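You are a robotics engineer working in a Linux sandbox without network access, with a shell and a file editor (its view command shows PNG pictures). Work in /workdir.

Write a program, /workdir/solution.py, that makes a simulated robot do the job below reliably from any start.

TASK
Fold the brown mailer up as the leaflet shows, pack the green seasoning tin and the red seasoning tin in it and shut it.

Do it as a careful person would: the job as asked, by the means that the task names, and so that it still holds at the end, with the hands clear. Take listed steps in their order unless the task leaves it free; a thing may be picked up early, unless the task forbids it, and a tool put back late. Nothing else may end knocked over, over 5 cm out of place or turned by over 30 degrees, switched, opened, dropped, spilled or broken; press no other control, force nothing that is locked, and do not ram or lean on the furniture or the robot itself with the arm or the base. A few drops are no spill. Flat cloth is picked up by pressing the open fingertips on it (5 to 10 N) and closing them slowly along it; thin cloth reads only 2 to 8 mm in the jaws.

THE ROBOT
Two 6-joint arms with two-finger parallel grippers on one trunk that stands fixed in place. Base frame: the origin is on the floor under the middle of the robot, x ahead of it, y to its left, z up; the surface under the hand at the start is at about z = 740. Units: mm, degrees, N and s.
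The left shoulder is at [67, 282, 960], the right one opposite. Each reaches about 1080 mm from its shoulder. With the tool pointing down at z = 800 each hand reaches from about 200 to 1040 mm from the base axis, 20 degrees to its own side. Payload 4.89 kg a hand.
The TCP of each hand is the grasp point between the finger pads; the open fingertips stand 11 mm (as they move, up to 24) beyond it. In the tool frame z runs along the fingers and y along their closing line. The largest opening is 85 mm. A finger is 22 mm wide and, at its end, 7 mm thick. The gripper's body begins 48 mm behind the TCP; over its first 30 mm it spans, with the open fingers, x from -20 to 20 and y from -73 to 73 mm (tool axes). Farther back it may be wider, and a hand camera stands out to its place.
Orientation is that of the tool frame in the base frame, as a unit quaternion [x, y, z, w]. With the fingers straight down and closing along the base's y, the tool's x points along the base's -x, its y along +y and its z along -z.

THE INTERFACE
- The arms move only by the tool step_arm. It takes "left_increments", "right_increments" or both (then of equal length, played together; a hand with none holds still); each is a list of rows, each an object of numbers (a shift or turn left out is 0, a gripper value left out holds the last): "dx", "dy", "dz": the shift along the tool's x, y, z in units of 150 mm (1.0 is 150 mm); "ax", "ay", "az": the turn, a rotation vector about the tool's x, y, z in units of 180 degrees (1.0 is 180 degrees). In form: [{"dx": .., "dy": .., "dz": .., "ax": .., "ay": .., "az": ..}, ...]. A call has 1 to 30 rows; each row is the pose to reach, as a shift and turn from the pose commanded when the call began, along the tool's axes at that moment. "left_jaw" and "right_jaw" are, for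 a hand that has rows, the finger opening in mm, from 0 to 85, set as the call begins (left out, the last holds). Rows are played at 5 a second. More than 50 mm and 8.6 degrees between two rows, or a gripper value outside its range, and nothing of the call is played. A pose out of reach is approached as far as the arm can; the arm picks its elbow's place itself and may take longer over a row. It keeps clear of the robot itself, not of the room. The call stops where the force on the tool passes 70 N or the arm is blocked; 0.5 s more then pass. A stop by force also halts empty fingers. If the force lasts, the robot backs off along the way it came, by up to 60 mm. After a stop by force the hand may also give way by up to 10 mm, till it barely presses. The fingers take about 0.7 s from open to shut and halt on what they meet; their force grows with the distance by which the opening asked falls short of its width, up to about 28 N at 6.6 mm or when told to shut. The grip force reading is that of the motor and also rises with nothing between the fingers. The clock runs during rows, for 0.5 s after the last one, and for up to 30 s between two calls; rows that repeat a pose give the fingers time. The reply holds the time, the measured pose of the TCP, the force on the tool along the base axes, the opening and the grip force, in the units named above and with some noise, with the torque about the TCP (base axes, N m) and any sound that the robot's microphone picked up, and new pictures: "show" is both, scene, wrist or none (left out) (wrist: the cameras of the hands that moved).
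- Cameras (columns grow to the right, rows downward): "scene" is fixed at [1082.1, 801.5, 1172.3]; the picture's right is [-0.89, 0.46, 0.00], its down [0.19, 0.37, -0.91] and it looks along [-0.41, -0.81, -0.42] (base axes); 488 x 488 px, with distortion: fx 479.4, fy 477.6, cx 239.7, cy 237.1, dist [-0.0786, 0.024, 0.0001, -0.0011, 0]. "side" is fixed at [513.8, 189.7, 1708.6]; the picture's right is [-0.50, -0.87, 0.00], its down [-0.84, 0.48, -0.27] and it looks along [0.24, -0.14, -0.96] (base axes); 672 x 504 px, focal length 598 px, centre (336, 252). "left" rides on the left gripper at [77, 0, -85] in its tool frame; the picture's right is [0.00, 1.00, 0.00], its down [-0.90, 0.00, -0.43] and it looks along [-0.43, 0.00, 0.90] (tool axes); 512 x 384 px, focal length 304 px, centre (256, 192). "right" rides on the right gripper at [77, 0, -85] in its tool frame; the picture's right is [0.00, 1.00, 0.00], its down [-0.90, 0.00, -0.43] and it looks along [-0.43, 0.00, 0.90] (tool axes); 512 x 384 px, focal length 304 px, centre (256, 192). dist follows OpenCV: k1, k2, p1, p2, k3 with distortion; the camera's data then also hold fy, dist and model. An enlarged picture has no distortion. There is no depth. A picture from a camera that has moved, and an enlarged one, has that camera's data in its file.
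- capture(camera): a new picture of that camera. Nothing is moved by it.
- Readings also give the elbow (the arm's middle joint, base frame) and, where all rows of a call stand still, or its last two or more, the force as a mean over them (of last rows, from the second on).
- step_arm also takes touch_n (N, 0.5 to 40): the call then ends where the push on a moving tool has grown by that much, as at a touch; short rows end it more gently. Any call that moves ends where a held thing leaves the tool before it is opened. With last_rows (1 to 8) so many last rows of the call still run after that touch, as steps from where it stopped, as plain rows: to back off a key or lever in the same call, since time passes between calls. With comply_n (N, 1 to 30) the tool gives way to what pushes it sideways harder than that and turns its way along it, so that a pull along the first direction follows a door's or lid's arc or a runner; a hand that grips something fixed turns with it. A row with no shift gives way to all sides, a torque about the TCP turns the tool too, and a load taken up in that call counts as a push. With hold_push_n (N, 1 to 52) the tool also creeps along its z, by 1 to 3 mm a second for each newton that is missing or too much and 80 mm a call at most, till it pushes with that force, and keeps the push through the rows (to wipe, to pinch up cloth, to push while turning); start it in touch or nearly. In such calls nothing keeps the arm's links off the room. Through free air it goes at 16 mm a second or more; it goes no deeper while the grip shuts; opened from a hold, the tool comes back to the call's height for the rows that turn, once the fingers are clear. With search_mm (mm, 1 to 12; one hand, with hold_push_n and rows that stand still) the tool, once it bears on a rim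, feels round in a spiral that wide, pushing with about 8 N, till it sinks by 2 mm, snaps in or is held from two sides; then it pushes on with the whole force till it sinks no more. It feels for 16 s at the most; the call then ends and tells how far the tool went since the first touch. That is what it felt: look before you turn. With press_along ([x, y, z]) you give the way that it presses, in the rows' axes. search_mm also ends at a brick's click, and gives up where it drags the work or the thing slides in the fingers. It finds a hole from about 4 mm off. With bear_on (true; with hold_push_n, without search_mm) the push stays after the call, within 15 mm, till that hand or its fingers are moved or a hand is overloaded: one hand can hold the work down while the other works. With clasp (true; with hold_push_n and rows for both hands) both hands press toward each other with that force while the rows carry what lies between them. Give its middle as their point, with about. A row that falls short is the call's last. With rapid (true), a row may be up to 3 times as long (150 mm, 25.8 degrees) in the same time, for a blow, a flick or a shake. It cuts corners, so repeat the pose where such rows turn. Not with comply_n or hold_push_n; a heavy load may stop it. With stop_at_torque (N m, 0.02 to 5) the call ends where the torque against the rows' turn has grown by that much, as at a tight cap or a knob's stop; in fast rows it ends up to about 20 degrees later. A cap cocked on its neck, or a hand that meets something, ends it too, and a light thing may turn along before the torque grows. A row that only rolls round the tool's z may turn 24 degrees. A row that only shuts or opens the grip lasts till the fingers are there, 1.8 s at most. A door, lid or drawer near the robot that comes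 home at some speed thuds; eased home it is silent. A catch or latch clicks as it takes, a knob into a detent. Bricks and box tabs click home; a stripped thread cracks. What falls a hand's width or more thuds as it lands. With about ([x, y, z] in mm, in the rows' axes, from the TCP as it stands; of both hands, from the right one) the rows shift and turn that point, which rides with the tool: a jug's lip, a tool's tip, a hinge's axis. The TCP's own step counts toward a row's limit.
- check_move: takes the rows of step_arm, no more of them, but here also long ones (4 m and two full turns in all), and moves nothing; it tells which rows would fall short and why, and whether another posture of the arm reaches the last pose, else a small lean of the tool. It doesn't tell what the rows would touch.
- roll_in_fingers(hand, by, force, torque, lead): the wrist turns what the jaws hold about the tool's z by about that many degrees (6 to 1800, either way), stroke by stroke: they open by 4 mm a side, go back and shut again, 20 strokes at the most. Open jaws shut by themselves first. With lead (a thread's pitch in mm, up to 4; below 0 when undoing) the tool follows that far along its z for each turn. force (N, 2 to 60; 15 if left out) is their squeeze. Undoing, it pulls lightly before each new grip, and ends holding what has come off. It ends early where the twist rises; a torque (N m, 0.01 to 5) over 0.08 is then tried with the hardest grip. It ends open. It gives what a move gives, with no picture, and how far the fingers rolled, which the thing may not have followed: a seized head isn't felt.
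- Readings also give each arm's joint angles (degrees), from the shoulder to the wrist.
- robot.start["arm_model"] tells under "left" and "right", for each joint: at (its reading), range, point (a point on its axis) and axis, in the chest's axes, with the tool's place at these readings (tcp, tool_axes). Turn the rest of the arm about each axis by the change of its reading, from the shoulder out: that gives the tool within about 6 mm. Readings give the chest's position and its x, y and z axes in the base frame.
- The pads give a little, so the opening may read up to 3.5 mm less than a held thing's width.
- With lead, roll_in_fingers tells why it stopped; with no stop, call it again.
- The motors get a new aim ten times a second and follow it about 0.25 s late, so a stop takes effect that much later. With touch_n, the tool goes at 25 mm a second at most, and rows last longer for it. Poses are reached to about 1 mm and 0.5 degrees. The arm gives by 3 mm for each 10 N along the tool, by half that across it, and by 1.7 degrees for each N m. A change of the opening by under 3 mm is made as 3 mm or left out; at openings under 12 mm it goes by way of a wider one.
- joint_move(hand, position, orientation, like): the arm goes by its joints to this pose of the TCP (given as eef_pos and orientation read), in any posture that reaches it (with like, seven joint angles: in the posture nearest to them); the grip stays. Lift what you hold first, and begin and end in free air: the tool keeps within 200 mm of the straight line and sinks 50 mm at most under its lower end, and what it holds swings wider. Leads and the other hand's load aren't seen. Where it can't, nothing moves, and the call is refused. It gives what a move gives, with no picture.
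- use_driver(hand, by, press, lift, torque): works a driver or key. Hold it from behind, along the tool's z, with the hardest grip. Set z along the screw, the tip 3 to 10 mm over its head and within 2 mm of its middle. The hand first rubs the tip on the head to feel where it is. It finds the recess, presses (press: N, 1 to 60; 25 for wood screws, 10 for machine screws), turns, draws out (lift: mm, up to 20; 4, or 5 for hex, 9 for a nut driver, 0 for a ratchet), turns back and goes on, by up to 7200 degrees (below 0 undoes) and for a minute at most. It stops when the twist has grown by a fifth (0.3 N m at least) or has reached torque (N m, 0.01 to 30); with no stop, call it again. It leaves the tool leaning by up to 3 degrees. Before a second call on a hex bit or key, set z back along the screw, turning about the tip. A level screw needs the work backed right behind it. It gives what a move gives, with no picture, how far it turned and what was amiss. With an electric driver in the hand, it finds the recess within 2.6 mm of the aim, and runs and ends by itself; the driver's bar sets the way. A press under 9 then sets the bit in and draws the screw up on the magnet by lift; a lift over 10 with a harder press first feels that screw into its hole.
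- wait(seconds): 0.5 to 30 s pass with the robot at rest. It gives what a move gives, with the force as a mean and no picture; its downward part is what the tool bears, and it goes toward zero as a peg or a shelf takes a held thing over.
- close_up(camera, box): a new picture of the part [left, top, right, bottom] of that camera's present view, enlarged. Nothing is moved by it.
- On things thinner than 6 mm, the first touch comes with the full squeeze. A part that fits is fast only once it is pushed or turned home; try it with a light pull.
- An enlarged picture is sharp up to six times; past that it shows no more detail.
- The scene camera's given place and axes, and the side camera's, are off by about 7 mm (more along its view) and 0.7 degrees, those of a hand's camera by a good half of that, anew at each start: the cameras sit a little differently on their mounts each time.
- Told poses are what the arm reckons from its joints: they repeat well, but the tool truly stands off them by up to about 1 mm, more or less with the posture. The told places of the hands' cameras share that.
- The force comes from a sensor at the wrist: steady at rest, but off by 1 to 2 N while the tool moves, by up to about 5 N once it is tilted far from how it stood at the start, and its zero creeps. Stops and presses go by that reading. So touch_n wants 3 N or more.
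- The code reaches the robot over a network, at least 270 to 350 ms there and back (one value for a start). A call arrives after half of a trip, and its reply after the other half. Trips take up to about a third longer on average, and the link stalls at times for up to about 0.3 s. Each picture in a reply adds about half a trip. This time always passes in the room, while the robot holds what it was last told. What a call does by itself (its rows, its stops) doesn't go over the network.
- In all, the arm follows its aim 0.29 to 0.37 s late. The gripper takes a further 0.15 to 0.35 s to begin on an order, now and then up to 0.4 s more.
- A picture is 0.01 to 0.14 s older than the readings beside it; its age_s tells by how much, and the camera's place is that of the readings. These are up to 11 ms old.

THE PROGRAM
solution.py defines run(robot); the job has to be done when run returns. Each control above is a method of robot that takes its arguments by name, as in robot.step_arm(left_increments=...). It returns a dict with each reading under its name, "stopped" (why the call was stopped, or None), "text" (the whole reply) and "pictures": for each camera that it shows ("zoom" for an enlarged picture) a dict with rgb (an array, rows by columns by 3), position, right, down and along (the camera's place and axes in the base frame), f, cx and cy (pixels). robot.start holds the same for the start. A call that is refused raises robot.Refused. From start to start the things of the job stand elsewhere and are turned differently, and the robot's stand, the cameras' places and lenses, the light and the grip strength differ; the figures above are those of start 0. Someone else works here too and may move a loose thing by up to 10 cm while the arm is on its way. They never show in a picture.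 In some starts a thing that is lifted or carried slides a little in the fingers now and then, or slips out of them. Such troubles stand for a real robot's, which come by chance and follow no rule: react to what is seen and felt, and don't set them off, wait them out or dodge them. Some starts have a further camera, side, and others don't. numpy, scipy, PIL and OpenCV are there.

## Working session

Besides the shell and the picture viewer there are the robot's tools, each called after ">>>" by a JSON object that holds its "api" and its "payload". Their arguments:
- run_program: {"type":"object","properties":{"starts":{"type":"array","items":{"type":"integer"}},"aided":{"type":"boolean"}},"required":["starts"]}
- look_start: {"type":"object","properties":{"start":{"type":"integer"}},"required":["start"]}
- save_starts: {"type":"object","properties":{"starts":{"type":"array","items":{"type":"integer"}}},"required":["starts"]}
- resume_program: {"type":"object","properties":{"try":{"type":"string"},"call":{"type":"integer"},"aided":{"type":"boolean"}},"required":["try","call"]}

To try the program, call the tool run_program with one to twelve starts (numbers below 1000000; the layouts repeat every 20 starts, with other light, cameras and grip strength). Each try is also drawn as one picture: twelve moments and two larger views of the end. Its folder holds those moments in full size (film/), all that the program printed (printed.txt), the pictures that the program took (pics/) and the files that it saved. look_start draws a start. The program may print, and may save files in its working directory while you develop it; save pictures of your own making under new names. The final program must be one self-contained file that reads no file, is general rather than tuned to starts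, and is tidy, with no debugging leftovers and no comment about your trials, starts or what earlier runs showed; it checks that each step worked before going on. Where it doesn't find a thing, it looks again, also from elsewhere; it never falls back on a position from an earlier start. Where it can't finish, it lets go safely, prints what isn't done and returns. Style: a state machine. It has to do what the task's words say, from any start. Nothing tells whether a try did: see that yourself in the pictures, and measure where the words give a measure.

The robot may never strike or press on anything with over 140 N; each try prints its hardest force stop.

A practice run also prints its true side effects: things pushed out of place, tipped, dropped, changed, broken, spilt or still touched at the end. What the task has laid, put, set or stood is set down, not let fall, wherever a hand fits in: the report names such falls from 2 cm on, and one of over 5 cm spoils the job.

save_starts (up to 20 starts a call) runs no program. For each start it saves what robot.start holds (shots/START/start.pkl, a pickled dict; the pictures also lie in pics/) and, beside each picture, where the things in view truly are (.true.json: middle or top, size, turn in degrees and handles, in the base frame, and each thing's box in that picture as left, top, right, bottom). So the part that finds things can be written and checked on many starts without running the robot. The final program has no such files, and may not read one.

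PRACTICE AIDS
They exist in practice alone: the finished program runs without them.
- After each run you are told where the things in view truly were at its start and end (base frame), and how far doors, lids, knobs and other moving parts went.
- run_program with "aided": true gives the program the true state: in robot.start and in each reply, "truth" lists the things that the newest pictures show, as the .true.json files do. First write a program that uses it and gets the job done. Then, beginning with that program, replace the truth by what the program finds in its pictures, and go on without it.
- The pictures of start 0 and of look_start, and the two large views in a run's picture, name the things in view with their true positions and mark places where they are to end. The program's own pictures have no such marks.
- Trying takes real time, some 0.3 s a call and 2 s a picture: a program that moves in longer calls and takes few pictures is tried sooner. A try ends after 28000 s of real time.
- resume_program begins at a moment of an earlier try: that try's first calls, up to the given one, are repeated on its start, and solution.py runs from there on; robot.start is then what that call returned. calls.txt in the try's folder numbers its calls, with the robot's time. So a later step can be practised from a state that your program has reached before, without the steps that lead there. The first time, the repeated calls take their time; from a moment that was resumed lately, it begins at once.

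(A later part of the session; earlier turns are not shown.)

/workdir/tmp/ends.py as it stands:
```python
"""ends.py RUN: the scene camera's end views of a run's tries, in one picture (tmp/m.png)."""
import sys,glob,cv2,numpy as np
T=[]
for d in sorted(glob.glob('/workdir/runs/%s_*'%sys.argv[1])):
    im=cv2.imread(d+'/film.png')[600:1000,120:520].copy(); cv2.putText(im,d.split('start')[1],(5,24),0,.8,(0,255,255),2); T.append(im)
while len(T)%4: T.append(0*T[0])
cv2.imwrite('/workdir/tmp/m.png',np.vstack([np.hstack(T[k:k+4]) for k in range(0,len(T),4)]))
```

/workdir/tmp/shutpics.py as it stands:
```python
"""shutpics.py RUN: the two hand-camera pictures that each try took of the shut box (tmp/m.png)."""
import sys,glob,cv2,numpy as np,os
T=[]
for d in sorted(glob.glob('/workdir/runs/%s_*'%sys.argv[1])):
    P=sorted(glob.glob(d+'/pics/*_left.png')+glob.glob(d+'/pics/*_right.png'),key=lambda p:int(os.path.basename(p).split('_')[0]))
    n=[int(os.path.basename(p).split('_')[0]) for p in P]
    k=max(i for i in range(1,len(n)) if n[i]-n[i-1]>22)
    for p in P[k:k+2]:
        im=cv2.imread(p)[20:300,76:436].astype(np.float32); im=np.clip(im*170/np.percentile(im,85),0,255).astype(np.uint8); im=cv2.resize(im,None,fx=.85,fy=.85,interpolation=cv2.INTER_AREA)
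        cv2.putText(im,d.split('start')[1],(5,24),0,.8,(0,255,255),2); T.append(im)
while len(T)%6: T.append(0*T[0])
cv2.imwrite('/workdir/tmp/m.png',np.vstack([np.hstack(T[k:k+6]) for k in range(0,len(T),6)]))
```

>>> {"api": "run_program", "payload": {"starts": [302,304,306,307,308,310,313,319]}}

```text
start 302: the program ran to its end; ended at 2055 s after 639 calls; force stops 0; side effects: none; picture: runs/100_start302/film.png
truly, at the start (base frame, mm): brown mailer middle [793.0, 154.0, 741.0], turned -136.0 degrees; seasoning tin middle [683.0, -209.0, 756.0], turned 17.0 degrees; brown mailer inside top [796.0, 151.0, 743.0], turned -136.0 degrees; seasoning tin middle [654.0, -113.0, 756.0], turned 17.0 degrees; prep board middle [669.0, -161.0, 743.0], turned 17.0 degrees; brown mailer front wall middle [734.0, 215.0, 741.0], turned to 0.0 degrees (shut 90.0, open 0.0); brown mailer right front ear middle [653.0, 136.0, 741.0], turned to -0.0 degrees (shut 90.0, open 0.0); brown mailer left front ear middle [816.0, 294.0, 741.0], turned to -0.0 degrees (shut 90.0, open 0.0); brown mailer right outer wall middle [703.0, 67.0, 741.0], turned to -0.0 degrees (shut 90.0, open 0.0); brown mailer right wall top middle [678.0, 43.0, 741.0], turned to 0.0 degrees (shut 90.0, open 0.0); brown mailer right inner wall middle [653.0, 19.0, 741.0], turned to 0.0 degrees (shut 90.0, open 0.0); brown mailer right lid wing middle [835.0, -41.0, 741.0], turned to 0.0 degrees (shut 90.0, open 0.0); brown mailer right back ear middle [769.0, 15.0, 741.0], turned to 0.0 degrees (shut 90.0, open 0.0); brown mailer left outer wall middle [883.0, 241.0, 741.0], turned to -0.0 degrees (shut 90.0, open 0.0)
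truly, at the end (base frame, mm): brown mailer middle [746.0, 71.0, 741.0], turned -60.0 degrees; seasoning tin middle [767.0, 39.0, 752.0], turned 30.0 degrees; brown mailer inside top [749.0, 73.0, 743.0], turned -60.0 degrees; seasoning tin middle [730.0, 105.0, 752.0], turned 30.0 degrees
truly, parts that move: brown mailer front wall turns from 90 (shut) to 0 (open) degrees: 0 at the start, 0 to 149.3 on the way, 89.3 at the end; brown mailer right front ear turns from 90 (shut) to 0 (open) degrees: -0 at the start, -31.5 to 161.5 on the way, 90 at the end; brown mailer left front ear turns from 90 (shut) to 0 (open) degrees: -0 at the start, -31.5 to 151.9 on the way, 89.5 at the end; brown mailer right outer wall turns from 90 (shut) to 0 (open) degrees: -0 at the start, -0 to 90.5 on the way, 89.6 at the end; brown mailer right wall top turns from 90 (shut) to 0 (open) degrees: 0 at the start, 0 to 99 on the way, 93.2 at the end; brown mailer right inner wall turns from 90 (shut) to 0 (open) degrees: 0 at the start, 0 to 104.2 on the way, 86.1 at the end; brown mailer right lid wing turns from 90 (shut) to 0 (open) degrees: 0 at the start, 0 to 171.8 on the way, 101.9 at the end; brown mailer right back ear turns from 90 (shut) to 0 (open) degrees: 0 at the start, -41.9 to 160 on the way, 90 at the end
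done: survey the table
done: move the board aside
done: calibrate the cameras on the blank
done: crease the front wall
done: crease the tuck flap
done: fold the back wall up
done: fold the front wall up
done: fold the first back ear in
done: fold the first front ear in
done: stand the walls upright
done: lean the lid clear of the first side
done: crease the first side
done: roll the first side over
done: fold the second back ear in
done: fold the second front ear in
done: lean the lid clear of the second side
done: crease the second side
done: roll the second side over
done: fold one wing in
done: fold the other wing in
done: fold the tuck flap
done: pack the green tin
done: pack the red tin
done: shut the lid
done: put the board back

start 304: the program ran to its end; ended at 2068 s after 650 calls; force stops 0; side effects: none; picture: runs/100_start304/film.png
truly, at the start (base frame, mm): brown mailer middle [801.0, 151.0, 741.0], turned -141.0 degrees; seasoning tin middle [644.0, -126.0, 756.0], turned 115.0 degrees; brown mailer inside top [804.0, 148.0, 743.0], turned -141.0 degrees; seasoning tin middle [553.0, -168.0, 756.0], turned 115.0 degrees; prep board middle [599.0, -147.0, 743.0], turned 115.0 degrees; brown mailer front wall middle [748.0, 218.0, 741.0], turned to 0.0 degrees (shut 90.0, open 0.0); brown mailer right front ear middle [660.0, 146.0, 741.0], turned to -0.0 degrees (shut 90.0, open 0.0); brown mailer left front ear middle [838.0, 288.0, 741.0], turned to -0.0 degrees (shut 90.0, open 0.0); brown mailer right inner wall middle [650.0, 30.0, 741.0], turned to 0.0 degrees (shut 90.0, open 0.0); brown mailer right outer wall middle [704.0, 73.0, 741.0], turned to -0.0 degrees (shut 90.0, open 0.0); brown mailer right wall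 top middle [677.0, 51.0, 741.0], turned to 0.0 degrees (shut 90.0, open 0.0); brown mailer left outer wall middle [899.0, 229.0, 741.0], turned to -0.0 degrees (shut 90.0, open 0.0); brown mailer left wall top middle [926.0, 251.0, 741.0], turned to 0.0 degrees (shut 90.0, open 0.0); brown mailer right back ear middle [765.0, 14.0, 741.0], turned to 0.0 degrees (shut 90.0, open 0.0); brown mailer right lid wing middle [825.0, -47.0, 741.0], turned to 0.0 degrees (shut 90.0, open 0.0); brown mailer left inner wall middle [953.0, 272.0, 741.0], turned to 0.0 degrees (shut 90.0, open 0.0)
truly, at the end (base frame, mm): brown mailer middle [747.0, 48.0, 741.0], turned -134.0 degrees; seasoning tin middle [724.0, 19.0, 752.0], turned 136.0 degrees; brown mailer inside top [750.0, 45.0, 743.0], turned -134.0 degrees; seasoning tin middle [778.0, 72.0, 752.0], turned 135.0 degrees
truly, parts that move: brown mailer front wall turns from 90 (shut) to 0 (open) degrees: 0 at the start, 0 to 149.6 on the way, 89.3 at the end; brown mailer right front ear turns from 90 (shut) to 0 (open) degrees: -0 at the start, -32.7 to 153 on the way, 89.5 at the end; brown mailer left front ear turns from 90 (shut) to 0 (open) degrees: -0 at the start, -32.7 to 160.3 on the way, 90 at the end; brown mailer right inner wall turns from 90 (shut) to 0 (open) degrees: 0 at the start, 0 to 109.4 on the way, 86.9 at the end; brown mailer right outer wall turns from 90 (shut) to 0 (open) degrees: -0 at the start, -0 to 90.4 on the way, 89.6 at the end; brown mailer right wall top turns from 90 (shut) to 0 (open) degrees: 0 at the start, 0 to 98.2 on the way, 92.4 at the end; brown mailer left outer wall turns from 90 (shut) to 0 (open) degrees: -0 at the start, -0.1 to 90.5 on the way, 89.6 at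 the end; brown mailer left wall top turns from 90 (shut) to 0 (open) degrees: 0 at the start, 0 to 94.9 on the way, 93.1 at the end
done: survey the table
done: move the board aside
done: calibrate the cameras on the blank
done: crease the front wall
trouble (crease the tuck flap): the edge still lies on the table
done: crease the tuck flap
done: fold the back wall up
done: fold the front wall up
done: fold the first back ear in
done: fold the first front ear in
done: stand the walls upright
done: lean the lid clear of the first side
done: crease the first side
done: roll the first side over
done: fold the second back ear in
done: fold the second front ear in
done: lean the lid clear of the second side
done: crease the second side
done: roll the second side over
done: fold one wing in
done: fold the other wing in
done: fold the tuck flap
done: pack the green tin
done: pack the red tin
done: shut the lid
done: put the board back

start 306: the program ran to its end; ended at 2240 s after 699 calls; force stops 0; side effects: none; picture: runs/100_start306/film.png
truly, at the start (base frame, mm): brown mailer middle [388.0, 637.0, 741.0], turned -77.0 degrees; seasoning tin middle [518.0, 251.0, 756.0], turned 1.0 degrees; brown mailer inside top [392.0, 638.0, 743.0], turned -77.0 degrees; seasoning tin middle [516.0, 351.0, 756.0], turned 1.0 degrees; brown mailer right back ear middle [496.0, 545.0, 741.0], turned to 0.0 degrees (shut 90.0, open 0.0); brown mailer right lid wing middle [577.0, 573.0, 741.0], turned to 0.0 degrees (shut 90.0, open 0.0); brown mailer back wall middle [472.0, 656.0, 741.0], turned to -0.0 degrees (shut 90.0, open 0.0); brown mailer right outer wall middle [417.0, 515.0, 741.0], turned to -0.0 degrees (shut 90.0, open 0.0); brown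 mailer right wall top middle [424.0, 481.0, 741.0], turned to 0.0 degrees (shut 90.0, open 0.0); brown mailer lid middle [553.0, 675.0, 741.0], turned to -0.0 degrees (shut 90.0, open 0.0); brown mailer right inner wall middle [432.0, 448.0, 741.0], turned to 0.0 degrees (shut 90.0, open 0.0); brown mailer tuck flap middle [631.0, 693.0, 741.0], turned to -0.0 degrees (shut 90.0, open 0.0); brown mailer right front ear middle [332.0, 507.0, 741.0], turned to -0.0 degrees (shut 90.0, open 0.0); brown mailer front wall middle [305.0, 617.0, 741.0], turned to 0.0 degrees (shut 90.0, open 0.0); brown mailer left back ear middle [444.0, 767.0, 741.0], turned to 0.0 degrees (shut 90.0, open 0.0); brown mailer left lid wing middle [530.0, 778.0, 741.0], turned to 0.0 degrees (shut 90.0, open 0.0)
truly, at the end (base frame, mm): brown mailer middle [397.0, 126.0, 741.0], turned 165.0 degrees; seasoning tin middle [359.0, 133.0, 752.0], turned -106.0 degrees; brown mailer inside top [396.0, 122.0, 743.0], turned 165.0 degrees; seasoning tin middle [432.0, 112.0, 752.0], turned -106.0 degrees
truly, parts that move: brown mailer right back ear turns from 90 (shut) to 0 (open) degrees: 0 at the start, -38.1 to 160.7 on the way, 89.5 at the end; brown mailer right lid wing turns from 90 (shut) to 0 (open) degrees: 0 at the start, 0 to 170.8 on the way, 100.5 at the end; brown mailer back wall turns from 90 (shut) to 0 (open) degrees: -0 at the start, -0 to 150.6 on the way, 91 at the end; brown mailer right outer wall turns from 90 (shut) to 0 (open) degrees: -0 at the start, -1 to 90.5 on the way, 89.6 at the end; brown mailer right wall top turns from 90 (shut) to 0 (open) degrees: 0 at the start, 0 to 98.9 on the way, 93.3 at the end; brown mailer lid turns from 90 (shut) to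 0 (open) degrees: -0 at the start, -38.4 to 90.5 on the way, 90.5 at the end; brown mailer right inner wall turns from 90 (shut) to 0 (open) degrees: 0 at the start, 0 to 109.2 on the way, 86 at the end; brown mailer tuck flap turns from 90 (shut) to 0 (open) degrees: -0 at the start, -0 to 115.4 on the way, 89.1 at the end
done: survey the table
done: move the board aside
done: calibrate the cameras on the blank
done: crease the front wall
done: crease the tuck flap
done: fold the back wall up
done: fold the front wall up
done: fold the first back ear in
done: fold the first front ear in
done: stand the walls upright
done: lean the lid clear of the first side
trouble (crease the first side): the edge still lies on the table
done: crease the first side
done: roll the first side over
done: fold the second back ear in
done: fold the second front ear in
done: lean the lid clear of the second side
done: crease the second side
done: roll the second side over
done: fold one wing in
done: fold the other wing in
done: fold the tuck flap
done: pack the green tin
done: pack the red tin
done: shut the lid
done: put the board back

start 307: the program ran to its end; ended at 2233 s after 697 calls; force stops 0; side effects: none; picture: runs/100_start307/film.png
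truly, at the start (base frame, mm): brown mailer middle [451.0, 598.0, 741.0], turned -100.0 degrees; seasoning tin middle [454.0, 136.0, 756.0], turned -10.0 degrees; brown mailer inside top [455.0, 598.0, 743.0], turned -100.0 degrees; seasoning tin middle [471.0, 235.0, 756.0], turned -10.0 degrees; brown mailer right back ear middle [514.0, 472.0, 741.0], turned to 0.0 degrees (shut 90.0, open 0.0); brown mailer back wall middle [535.0, 583.0, 741.0], turned to -0.0 degrees (shut 90.0, open 0.0); brown mailer right outer wall middle [429.0, 475.0, 741.0], turned to -0.0 degrees (shut 90.0, open 0.0); brown mailer right wall top middle [423.0, 441.0, 741.0], turned to 0.0 degrees (shut 90.0, open 0.0); brown mailer right lid wing middle [600.0, 465.0, 741.0], turned to 0.0 degrees (shut 90.0, open 0.0); brown mailer right inner wall middle [417.0, 407.0, 741.0], turned to 0.0 degrees (shut 90.0, open 0.0); brown mailer lid middle [618.0, 569.0, 741.0], turned to -0.0 degrees (shut 90.0, open 0.0); brown mailer right front ear middle [349.0, 501.0, 741.0], turned to -0.0 degrees (shut 90.0, open 0.0); brown mailer front wall middle [367.0, 613.0, 741.0], turned to 0.0 degrees (shut 90.0, open 0.0); brown mailer left back ear middle [554.0, 696.0, 741.0], turned to 0.0 degrees (shut 90.0, open 0.0); brown mailer left outer wall middle [473.0, 721.0, 741.0], turned to -0.0 degrees (shut 90.0, open 0.0); prep board middle [463.0, 185.0, 743.0], turned -10.0 degrees
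truly, at the end (base frame, mm): brown mailer middle [622.0, 276.0, 741.0], turned -75.0 degrees; seasoning tin middle [637.0, 239.0, 752.0], turned 15.0 degrees; brown mailer inside top [626.0, 277.0, 743.0], turned -75.0 degrees; seasoning tin middle [618.0, 311.0, 752.0], turned 15.0 degrees
truly, parts that move: brown mailer right back ear turns from 90 (shut) to 0 (open) degrees: 0 at the start, -30.8 to 156.1 on the way, 89.5 at the end; brown mailer back wall turns from 90 (shut) to 0 (open) degrees: -0 at the start, -0 to 148.9 on the way, 90.9 at the end; brown mailer right outer wall turns from 90 (shut) to 0 (open) degrees: -0 at the start, -2.9 to 90.4 on the way, 89.6 at the end; brown mailer right wall top turns from 90 (shut) to 0 (open) degrees: 0 at the start, 0 to 94.9 on the way, 92.8 at the end; brown mailer right lid wing turns from 90 (shut) to 0 (open) degrees: 0 at the start, 0 to 170.4 on the way, 101.5 at the end; brown mailer right inner wall turns from 90 (shut) to 0 (open) degrees: 0 at the start, 0 to 109.3 on the way, 86.6 at the end; brown mailer lid turns from 90 (shut) to 0 (open) degrees: -0 at the start, -36.6 to 90.9 on the way, 90.8 at the end; brown mailer right front ear turns from 90 (shut) to 0 (open) degrees: -0 at the start, -38 to 151.1 on the way, 89.5 at the end
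done: survey the table
done: move the board aside
done: calibrate the cameras on the blank
done: crease the front wall
done: crease the tuck flap
done: fold the back wall up
done: fold the front wall up
done: fold the first back ear in
done: fold the first front ear in
done: stand the walls upright
done: lean the lid clear of the first side
trouble (crease the first side): the edge still lies on the table
done: crease the first side
done: roll the first side over
done: fold the second back ear in
done: fold the second front ear in
done: lean the lid clear of the second side
trouble (crease the second side): the edge still lies on the table
done: crease the second side
done: roll the second side over
done: fold one wing in
done: fold the other wing in
done: fold the tuck flap
done: pack the green tin
done: pack the red tin
done: shut the lid
done: put the board back

start 308: the program ran to its end; ended at 1916 s after 602 calls; force stops 0; side effects: none; picture: runs/100_start308/film.png
truly, at the start (base frame, mm): brown mailer middle [781.0, 228.0, 741.0], turned -159.0 degrees; seasoning tin middle [590.0, -76.0, 756.0], turned -92.0 degrees; brown mailer inside top [782.0, 224.0, 743.0], turned -159.0 degrees; seasoning tin middle [690.0, -79.0, 756.0], turned -92.0 degrees; prep board middle [640.0, -77.0, 743.0], turned -92.0 degrees; brown mailer right front ear middle [645.0, 267.0, 741.0], turned to -0.0 degrees (shut 90.0, open 0.0); brown mailer front wall middle [751.0, 308.0, 741.0], turned to 0.0 degrees (shut 90.0, open 0.0); brown mailer right lid wing middle [742.0, 32.0, 741.0], turned to 0.0 degrees (shut 90.0, open 0.0); brown mailer left front ear middle [858.0, 347.0, 741.0], turned to -0.0 degrees (shut 90.0, open 0.0);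 brown mailer right outer wall middle [664.0, 184.0, 741.0], turned to -0.0 degrees (shut 90.0, open 0.0); brown mailer right wall top middle [631.0, 172.0, 741.0], turned to 0.0 degrees (shut 90.0, open 0.0); brown mailer right back ear middle [704.0, 109.0, 741.0], turned to 0.0 degrees (shut 90.0, open 0.0); brown mailer right inner wall middle [599.0, 160.0, 741.0], turned to 0.0 degrees (shut 90.0, open 0.0)
truly, at the end (base frame, mm): brown mailer middle [723.0, 151.0, 741.0], turned -59.0 degrees; seasoning tin middle [746.0, 120.0, 752.0], turned 30.0 degrees; brown mailer inside top [726.0, 153.0, 743.0], turned -59.0 degrees; seasoning tin middle [708.0, 184.0, 752.0], turned 31.0 degrees
truly, parts that move: brown mailer right front ear turns from 90 (shut) to 0 (open) degrees: -0 at the start, -33.4 to 163.7 on the way, 90 at the end; brown mailer front wall turns from 90 (shut) to 0 (open) degrees: 0 at the start, 0 to 149.8 on the way, 89.3 at the end; brown mailer right lid wing turns from 90 (shut) to 0 (open) degrees: 0 at the start, 0 to 170.9 on the way, 101.4 at the end; brown mailer left front ear turns from 90 (shut) to 0 (open) degrees: -0 at the start, -33.4 to 152.5 on the way, 89.5 at the end; brown mailer right outer wall turns from 90 (shut) to 0 (open) degrees: -0 at the start, -0 to 90.6 on the way, 89.6 at the end; brown mailer right wall top turns from 90 (shut) to 0 (open) degrees: 0 at the start, 0 to 98.1 on the way, 93.5 at the end; brown mailer right back ear turns from 90 (shut) to 0 (open) degrees: 0 at the start, -30 to 161.4 on the way, 90 at the end; brown mailer right inner wall turns from 90 (shut) to 0 (open) degrees: 0 at the start, 0 to 109.7 on the way, 85.8 at the end
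done: survey the table
done: move the board aside
done: calibrate the cameras on the blank
done: crease the front wall
done: crease the tuck flap
done: fold the back wall up
done: fold the front wall up
done: fold the first back ear in
done: fold the first front ear in
done: stand the walls upright
done: lean the lid clear of the first side
done: crease the first side
done: roll the first side over
done: fold the second back ear in
done: fold the second front ear in
done: lean the lid clear of the second side
done: crease the second side
done: roll the second side over
done: fold one wing in
done: fold the other wing in
done: fold the tuck flap
done: pack the green tin
done: pack the red tin
done: shut the lid
done: put the board back

start 310: the program ran to its end; ended at 2124 s after 663 calls; force stops 0; side effects: none; picture: runs/100_start310/film.png
truly, at the start (base frame, mm): brown mailer middle [775.0, 242.0, 741.0], turned -56.0 degrees; seasoning tin middle [594.0, -17.0, 756.0], turned -24.0 degrees; brown mailer inside top [779.0, 245.0, 743.0], turned -56.0 degrees; seasoning tin middle [634.0, 74.0, 756.0], turned -24.0 degrees; prep board middle [614.0, 28.0, 743.0], turned -24.0 degrees; brown mailer left inner wall middle [666.0, 403.0, 741.0], turned to -0.0 degrees (shut 90.0, open 0.0); brown mailer left wall top middle [685.0, 374.0, 741.0], turned to -0.0 degrees (shut 90.0, open 0.0); brown mailer left outer wall middle [705.0, 346.0, 741.0], turned to -0.0 degrees (shut 90.0, open 0.0); brown mailer left front ear middle [642.0, 289.0, 741.0], turned to -0.0 degrees (shut 90.0, open 0.0); brown mailer left back ear middle [781.0, 384.0, 741.0], turned to 0.0 degrees (shut 90.0, open 0.0); brown mailer front wall middle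 [705.0, 194.0, 741.0], turned to 0.0 degrees (shut 90.0, open 0.0); mailer leaflet middle [931.0, -53.0, 873.0], turned -152.0 degrees; brown mailer right front ear middle [770.0, 101.0, 741.0], turned to -0.0 degrees (shut 90.0, open 0.0); brown mailer left lid wing middle [856.0, 425.0, 741.0], turned to 0.0 degrees (shut 90.0, open 0.0); brown mailer back wall middle [846.0, 291.0, 741.0], turned to -0.0 degrees (shut 90.0, open 0.0)
truly, at the end (base frame, mm): brown mailer middle [377.0, -26.0, 741.0], turned 45.0 degrees; seasoning tin middle [401.0, 4.0, 752.0], turned 135.0 degrees; brown mailer inside top [374.0, -23.0, 743.0], turned 45.0 degrees; seasoning tin middle [348.0, -48.0, 752.0], turned 135.0 degrees
truly, parts that move: brown mailer left inner wall turns from 90 (shut) to 0 (open) degrees: -0 at the start, -0.4 to 109.2 on the way, 86.1 at the end; brown mailer left wall top turns from 90 (shut) to 0 (open) degrees: -0 at the start, -0.5 to 98.8 on the way, 93.2 at the end; brown mailer left outer wall turns from 90 (shut) to 0 (open) degrees: -0 at the start, -0 to 90.5 on the way, 89.6 at the end; brown mailer left front ear turns from 90 (shut) to 0 (open) degrees: -0 at the start, -32.9 to 161.1 on the way, 89.5 at the end; brown mailer left back ear turns from 90 (shut) to 0 (open) degrees: 0 at the start, -33.7 to 166.2 on the way, 89.5 at the end; brown mailer front wall turns from 90 (shut) to 0 (open) degrees: 0 at the start, 0 to 149.6 on the way, 89.3 at the end; brown mailer right front ear turns from 90 (shut) to 0 (open) degrees: -0 at the start, -32.9 to 153.8 on the way, 89.5 at the end; brown mailer left lid wing turns from 90 (shut) to 0 (open) degrees: 0 at the start, 0 to 172 on the way, 103 at the end
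done: survey the table
done: move the board aside
done: calibrate the cameras on the blank
done: crease the front wall
done: crease the tuck flap
done: fold the back wall up
done: fold the front wall up
done: fold the first back ear in
done: fold the first front ear in
done: stand the walls upright
done: lean the lid clear of the first side
done: crease the first side
done: roll the first side over
done: fold the second back ear in
done: fold the second front ear in
done: lean the lid clear of the second side
trouble (crease the second side): the edge still lies on the table
done: crease the second side
done: roll the second side over
done: fold one wing in
done: fold the other wing in
done: fold the tuck flap
done: pack the green tin
done: pack the red tin
done: shut the lid
done: put the board back

start 313: the program ran to its end; ended at 1900 s after 592 calls; force stops 0; side effects: none; picture: runs/100_start313/film.png
truly, at the start (base frame, mm): brown mailer middle [755.0, 135.0, 741.0], turned -156.0 degrees; seasoning tin middle [576.0, -77.0, 756.0], turned 104.0 degrees; brown mailer inside top [757.0, 132.0, 743.0], turned -156.0 degrees; seasoning tin middle [479.0, -101.0, 756.0], turned 104.0 degrees; brown mailer right lid wing middle [729.0, -63.0, 741.0], turned to 0.0 degrees (shut 90.0, open 0.0); prep board middle [527.0, -89.0, 743.0], turned 104.0 degrees; brown mailer right front ear middle [617.0, 165.0, 741.0], turned to -0.0 degrees (shut 90.0, open 0.0); brown mailer tuck flap middle [858.0, -92.0, 741.0], turned to -0.0 degrees (shut 90.0, open 0.0); brown mailer front wall middle [720.0, 213.0, 741.0], turned to 0.0 degrees (shut 90.0, open 0.0); brown mailer right back ear middle [686.0, 12.0, 741.0], turned to 0.0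 degrees (shut 90.0, open 0.0); brown mailer lid middle [825.0, -19.0, 741.0], turned to -0.0 degrees (shut 90.0, open 0.0); brown mailer right outer wall middle [641.0, 84.0, 741.0], turned to -0.0 degrees (shut 90.0, open 0.0); brown mailer right wall top middle [609.0, 69.0, 741.0], turned to 0.0 degrees (shut 90.0, open 0.0); brown mailer right inner wall middle [578.0, 55.0, 741.0], turned to 0.0 degrees (shut 90.0, open 0.0); brown mailer left front ear middle [824.0, 259.0, 741.0], turned to -0.0 degrees (shut 90.0, open 0.0); brown mailer back wall middle [790.0, 57.0, 741.0], turned to -0.0 degrees (shut 90.0, open 0.0)
truly, at the end (base frame, mm): brown mailer middle [749.0, 50.0, 741.0], turned -135.0 degrees; seasoning tin middle [725.0, 20.0, 752.0], turned 135.0 degrees; brown mailer inside top [752.0, 47.0, 743.0], turned -135.0 degrees; seasoning tin middle [778.0, 73.0, 752.0], turned 134.0 degrees
truly, parts that move: brown mailer right lid wing turns from 90 (shut) to 0 (open) degrees: 0 at the start, 0 to 168.8 on the way, 99.9 at the end; brown mailer right front ear turns from 90 (shut) to 0 (open) degrees: -0 at the start, -28.9 to 154.1 on the way, 89.5 at the end; brown mailer tuck flap turns from 90 (shut) to 0 (open) degrees: -0 at the start, -0 to 115.2 on the way, 89.8 at the end; brown mailer front wall turns from 90 (shut) to 0 (open) degrees: 0 at the start, 0 to 148.8 on the way, 89.3 at the end; brown mailer right back ear turns from 90 (shut) to 0 (open) degrees: 0 at the start, -27.8 to 153.8 on the way, 89.5 at the end; brown mailer lid turns from 90 (shut) to 0 (open) degrees: -0 at the start, -37.5 to 89.8 on the way, 89.8 at the end; brown mailer right outer wall turns from 90 (shut) to 0 (open) degrees: -0 at the start,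 -0 to 90.4 on the way, 89.6 at the end; brown mailer right wall top turns from 90 (shut) to 0 (open) degrees: 0 at the start, 0 to 99 on the way, 91.8 at the end
done: survey the table
done: move the board aside
done: calibrate the cameras on the blank
done: crease the front wall
done: crease the tuck flap
done: fold the back wall up
done: fold the front wall up
done: fold the first back ear in
done: fold the first front ear in
done: stand the walls upright
done: lean the lid clear of the first side
done: crease the first side
done: roll the first side over
done: fold the second back ear in
done: fold the second front ear in
done: lean the lid clear of the second side
done: crease the second side
done: roll the second side over
done: fold one wing in
done: fold the other wing in
done: fold the tuck flap
done: pack the green tin
done: pack the red tin
done: shut the lid
done: put the board back

start 319: the program ran to its end; ended at 2224 s after 685 calls; force stops 0; side effects: none; picture: runs/100_start319/film.png
truly, at the start (base frame, mm): brown mailer middle [755.0, 68.0, 741.0], turned -74.0 degrees; seasoning tin middle [629.0, -246.0, 756.0], turned 16.0 degrees; brown mailer inside top [759.0, 69.0, 743.0], turned -74.0 degrees; seasoning tin middle [602.0, -149.0, 756.0], turned 16.0 degrees; brown mailer left inner wall middle [701.0, 255.0, 741.0], turned to 0.0 degrees (shut 90.0, open 0.0); brown mailer left wall top middle [710.0, 222.0, 741.0], turned to 0.0 degrees (shut 90.0, open 0.0); brown mailer left outer wall middle [720.0, 188.0, 741.0], turned to -0.0 degrees (shut 90.0, open 0.0); brown mailer left front ear middle [643.0, 154.0, 741.0], turned to -0.0 degrees (shut 90.0, open 0.0); brown mailer left back ear middle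 [804.0, 201.0, 741.0], turned to 0.0 degrees (shut 90.0, open 0.0); prep board middle [615.0, -198.0, 743.0], turned 16.0 degrees; brown mailer front wall middle [674.0, 44.0, 741.0], turned to 0.0 degrees (shut 90.0, open 0.0); brown mailer left lid wing middle [889.0, 217.0, 741.0], turned to 0.0 degrees (shut 90.0, open 0.0); brown mailer back wall middle [838.0, 92.0, 741.0], turned to -0.0 degrees (shut 90.0, open 0.0); brown mailer lid middle [918.0, 116.0, 741.0], turned to -0.0 degrees (shut 90.0, open 0.0); brown mailer right front ear middle [707.0, -65.0, 741.0], turned to -0.0 degrees (shut 90.0, open 0.0); brown mailer right outer wall middle [790.0, -52.0, 741.0], turned to -0.0 degrees (shut 90.0, open 0.0)
truly, at the end (base frame, mm): brown mailer middle [696.0, 23.0, 741.0], turned -60.0 degrees; seasoning tin middle [721.0, -9.0, 752.0], turned 30.0 degrees; brown mailer inside top [700.0, 25.0, 743.0], turned -60.0 degrees; seasoning tin middle [683.0, 55.0, 752.0], turned 30.0 degrees
truly, parts that move: brown mailer left inner wall turns from 90 (shut) to 0 (open) degrees: 0 at the start, 0 to 132.5 on the way, 85.8 at the end; brown mailer left wall top turns from 90 (shut) to 0 (open) degrees: 0 at the start, 0 to 94.9 on the way, 93.6 at the end; brown mailer left outer wall turns from 90 (shut) to 0 (open) degrees: -0 at the start, -0.1 to 90.5 on the way, 89.6 at the end; brown mailer left front ear turns from 90 (shut) to 0 (open) degrees: -0 at the start, -27.8 to 153 on the way, 89.5 at the end; brown mailer left back ear turns from 90 (shut) to 0 (open) degrees: 0 at the start, -34 to 153.7 on the way, 89.5 at the end; brown mailer front wall turns from 90 (shut) to 0 (open) degrees: 0 at the start, 0 to 148.3 on the way, 89.3 at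 the end; brown mailer left lid wing turns from 90 (shut) to 0 (open) degrees: 0 at the start, 0 to 167.9 on the way, 100.1 at the end; brown mailer back wall turns from 90 (shut) to 0 (open) degrees: -0 at the start, -0 to 149.6 on the way, 91 at the end
done: survey the table
done: move the board aside
done: calibrate the cameras on the blank
done: crease the front wall
done: crease the tuck flap
done: fold the back wall up
done: fold the front wall up
done: fold the first back ear in
done: fold the first front ear in
done: stand the walls upright
done: lean the lid clear of the first side
done: crease the first side
done: roll the first side over
done: fold the second back ear in
done: fold the second front ear in
done: lean the lid clear of the second side
done: crease the second side
done: roll the second side over
done: fold one wing in
done: fold the other wing in
done: fold the tuck flap
done: pack the green tin
done: pack the red tin
done: shut the lid
done: put the board back
```

```bash
cd /workdir; python3 tmp/ends.py 100 && cp tmp/m.png tmp/m_ends.png; python3 tmp/shutpics.py 100; cmp solution.py runs/100_start302/solution.py && cmp solution.py runs/099_start311/solution.py && echo same; grep -H -E "trouble|NOT DONE" runs/099_*/printed.txt runs/100_*/printed.txt | cut -c1-150
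```

```text
same
runs/099_start305/printed.txt:trouble (pack the green tin): the right hand was stopped: stopped in row 4 (right hand): the held thing left the tool; t
runs/099_start316/printed.txt:trouble (crease the tuck flap): the edge still lies on the table
runs/099_start316/printed.txt:trouble (crease the second side): the edge still lies on the table
runs/100_start304/printed.txt:trouble (crease the tuck flap): the edge still lies on the table
runs/100_start306/printed.txt:trouble (crease the first side): the edge still lies on the table
runs/100_start307/printed.txt:trouble (crease the first side): the edge still lies on the table
runs/100_start307/printed.txt:trouble (crease the second side): the edge still lies on the table
runs/100_start310/printed.txt:trouble (crease the second side): the edge still lies on the table
```

View /workdir/tmp/m_ends.png

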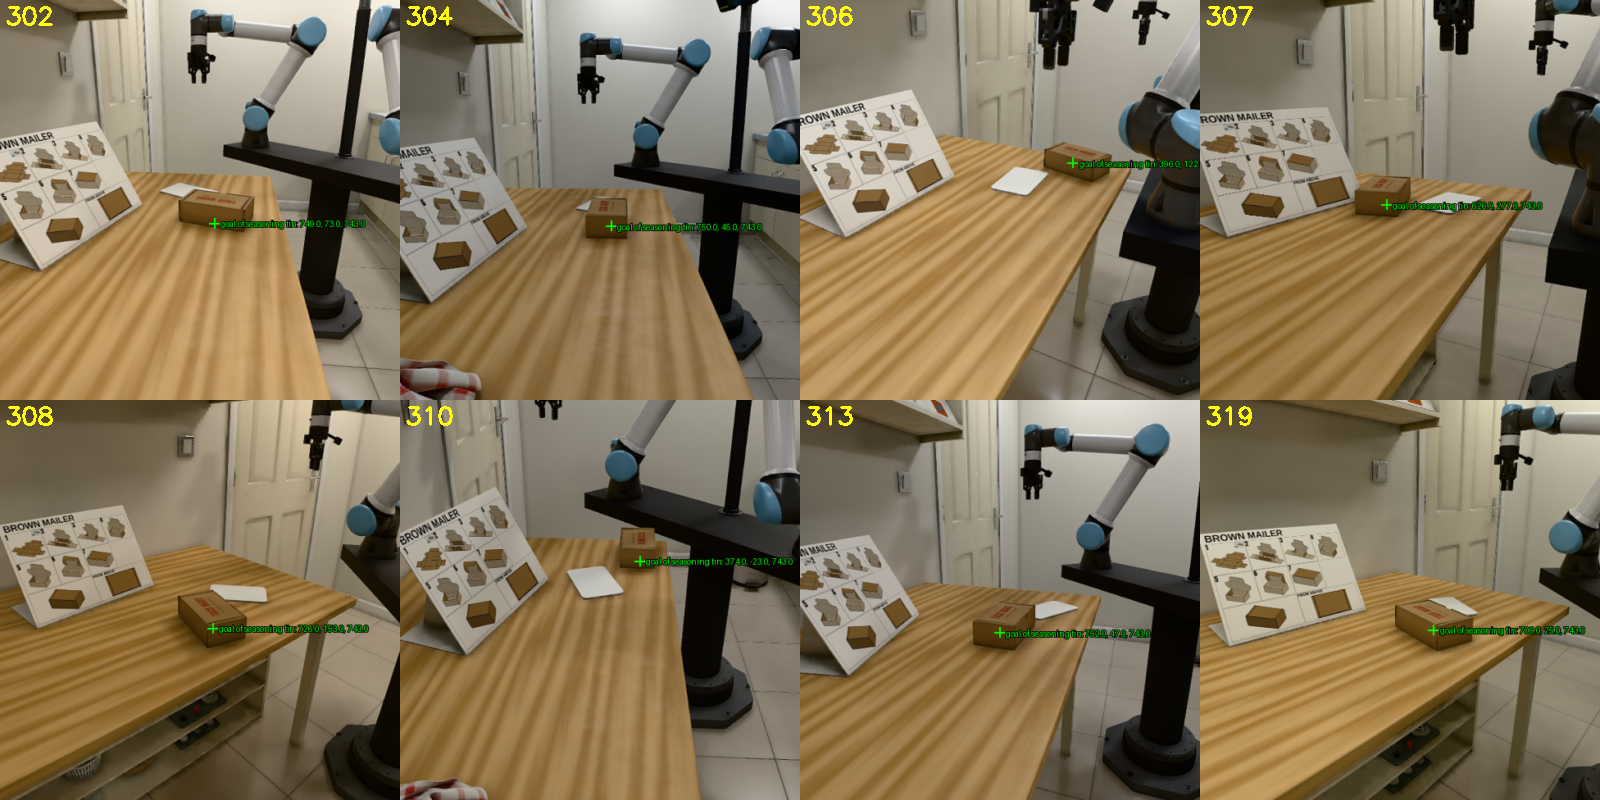

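View /workdir/tmp/m.png

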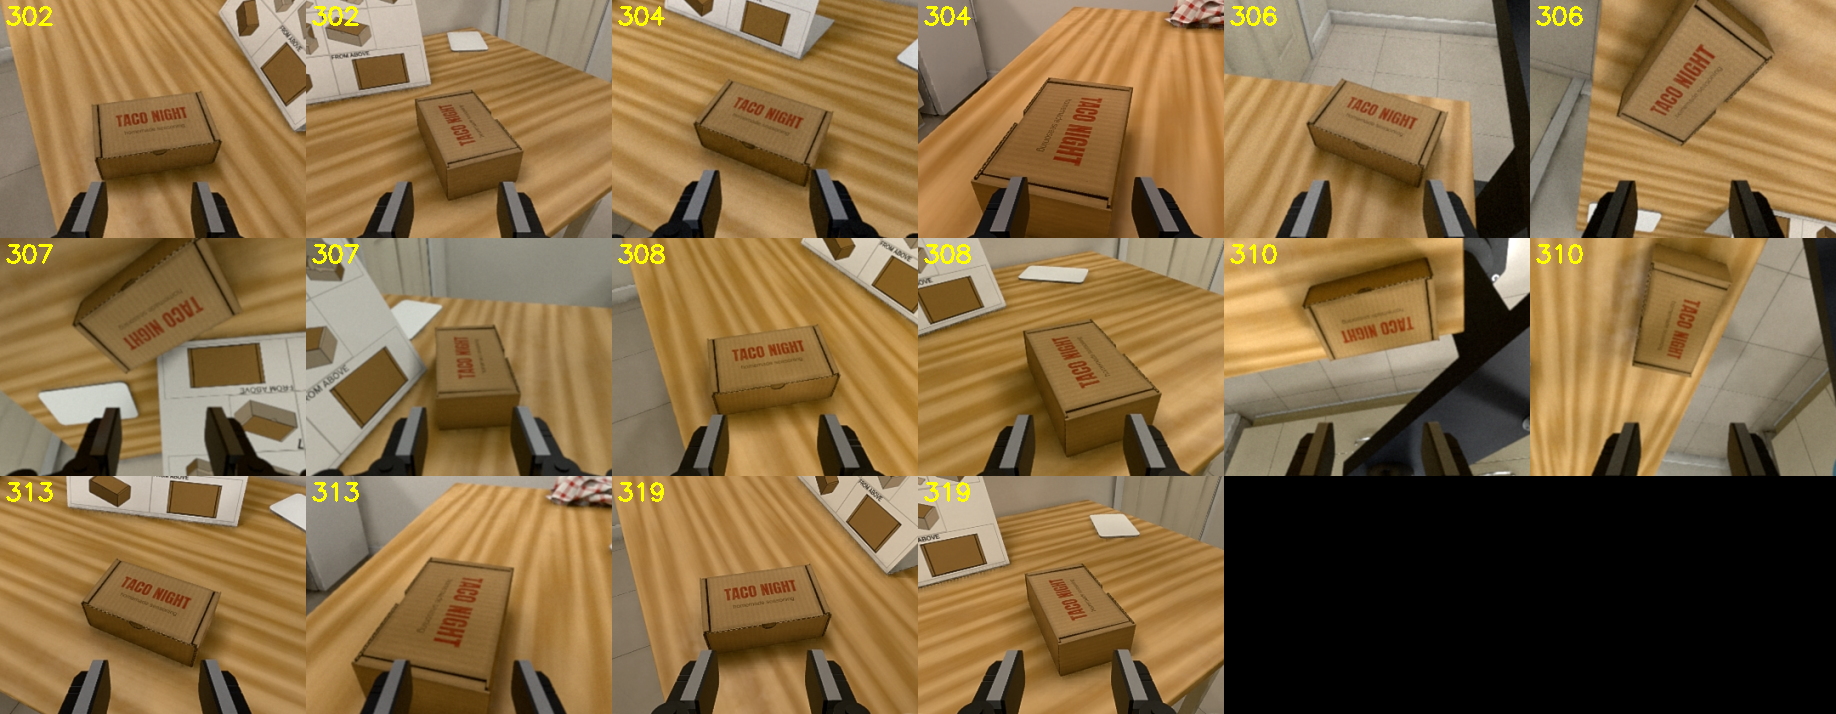

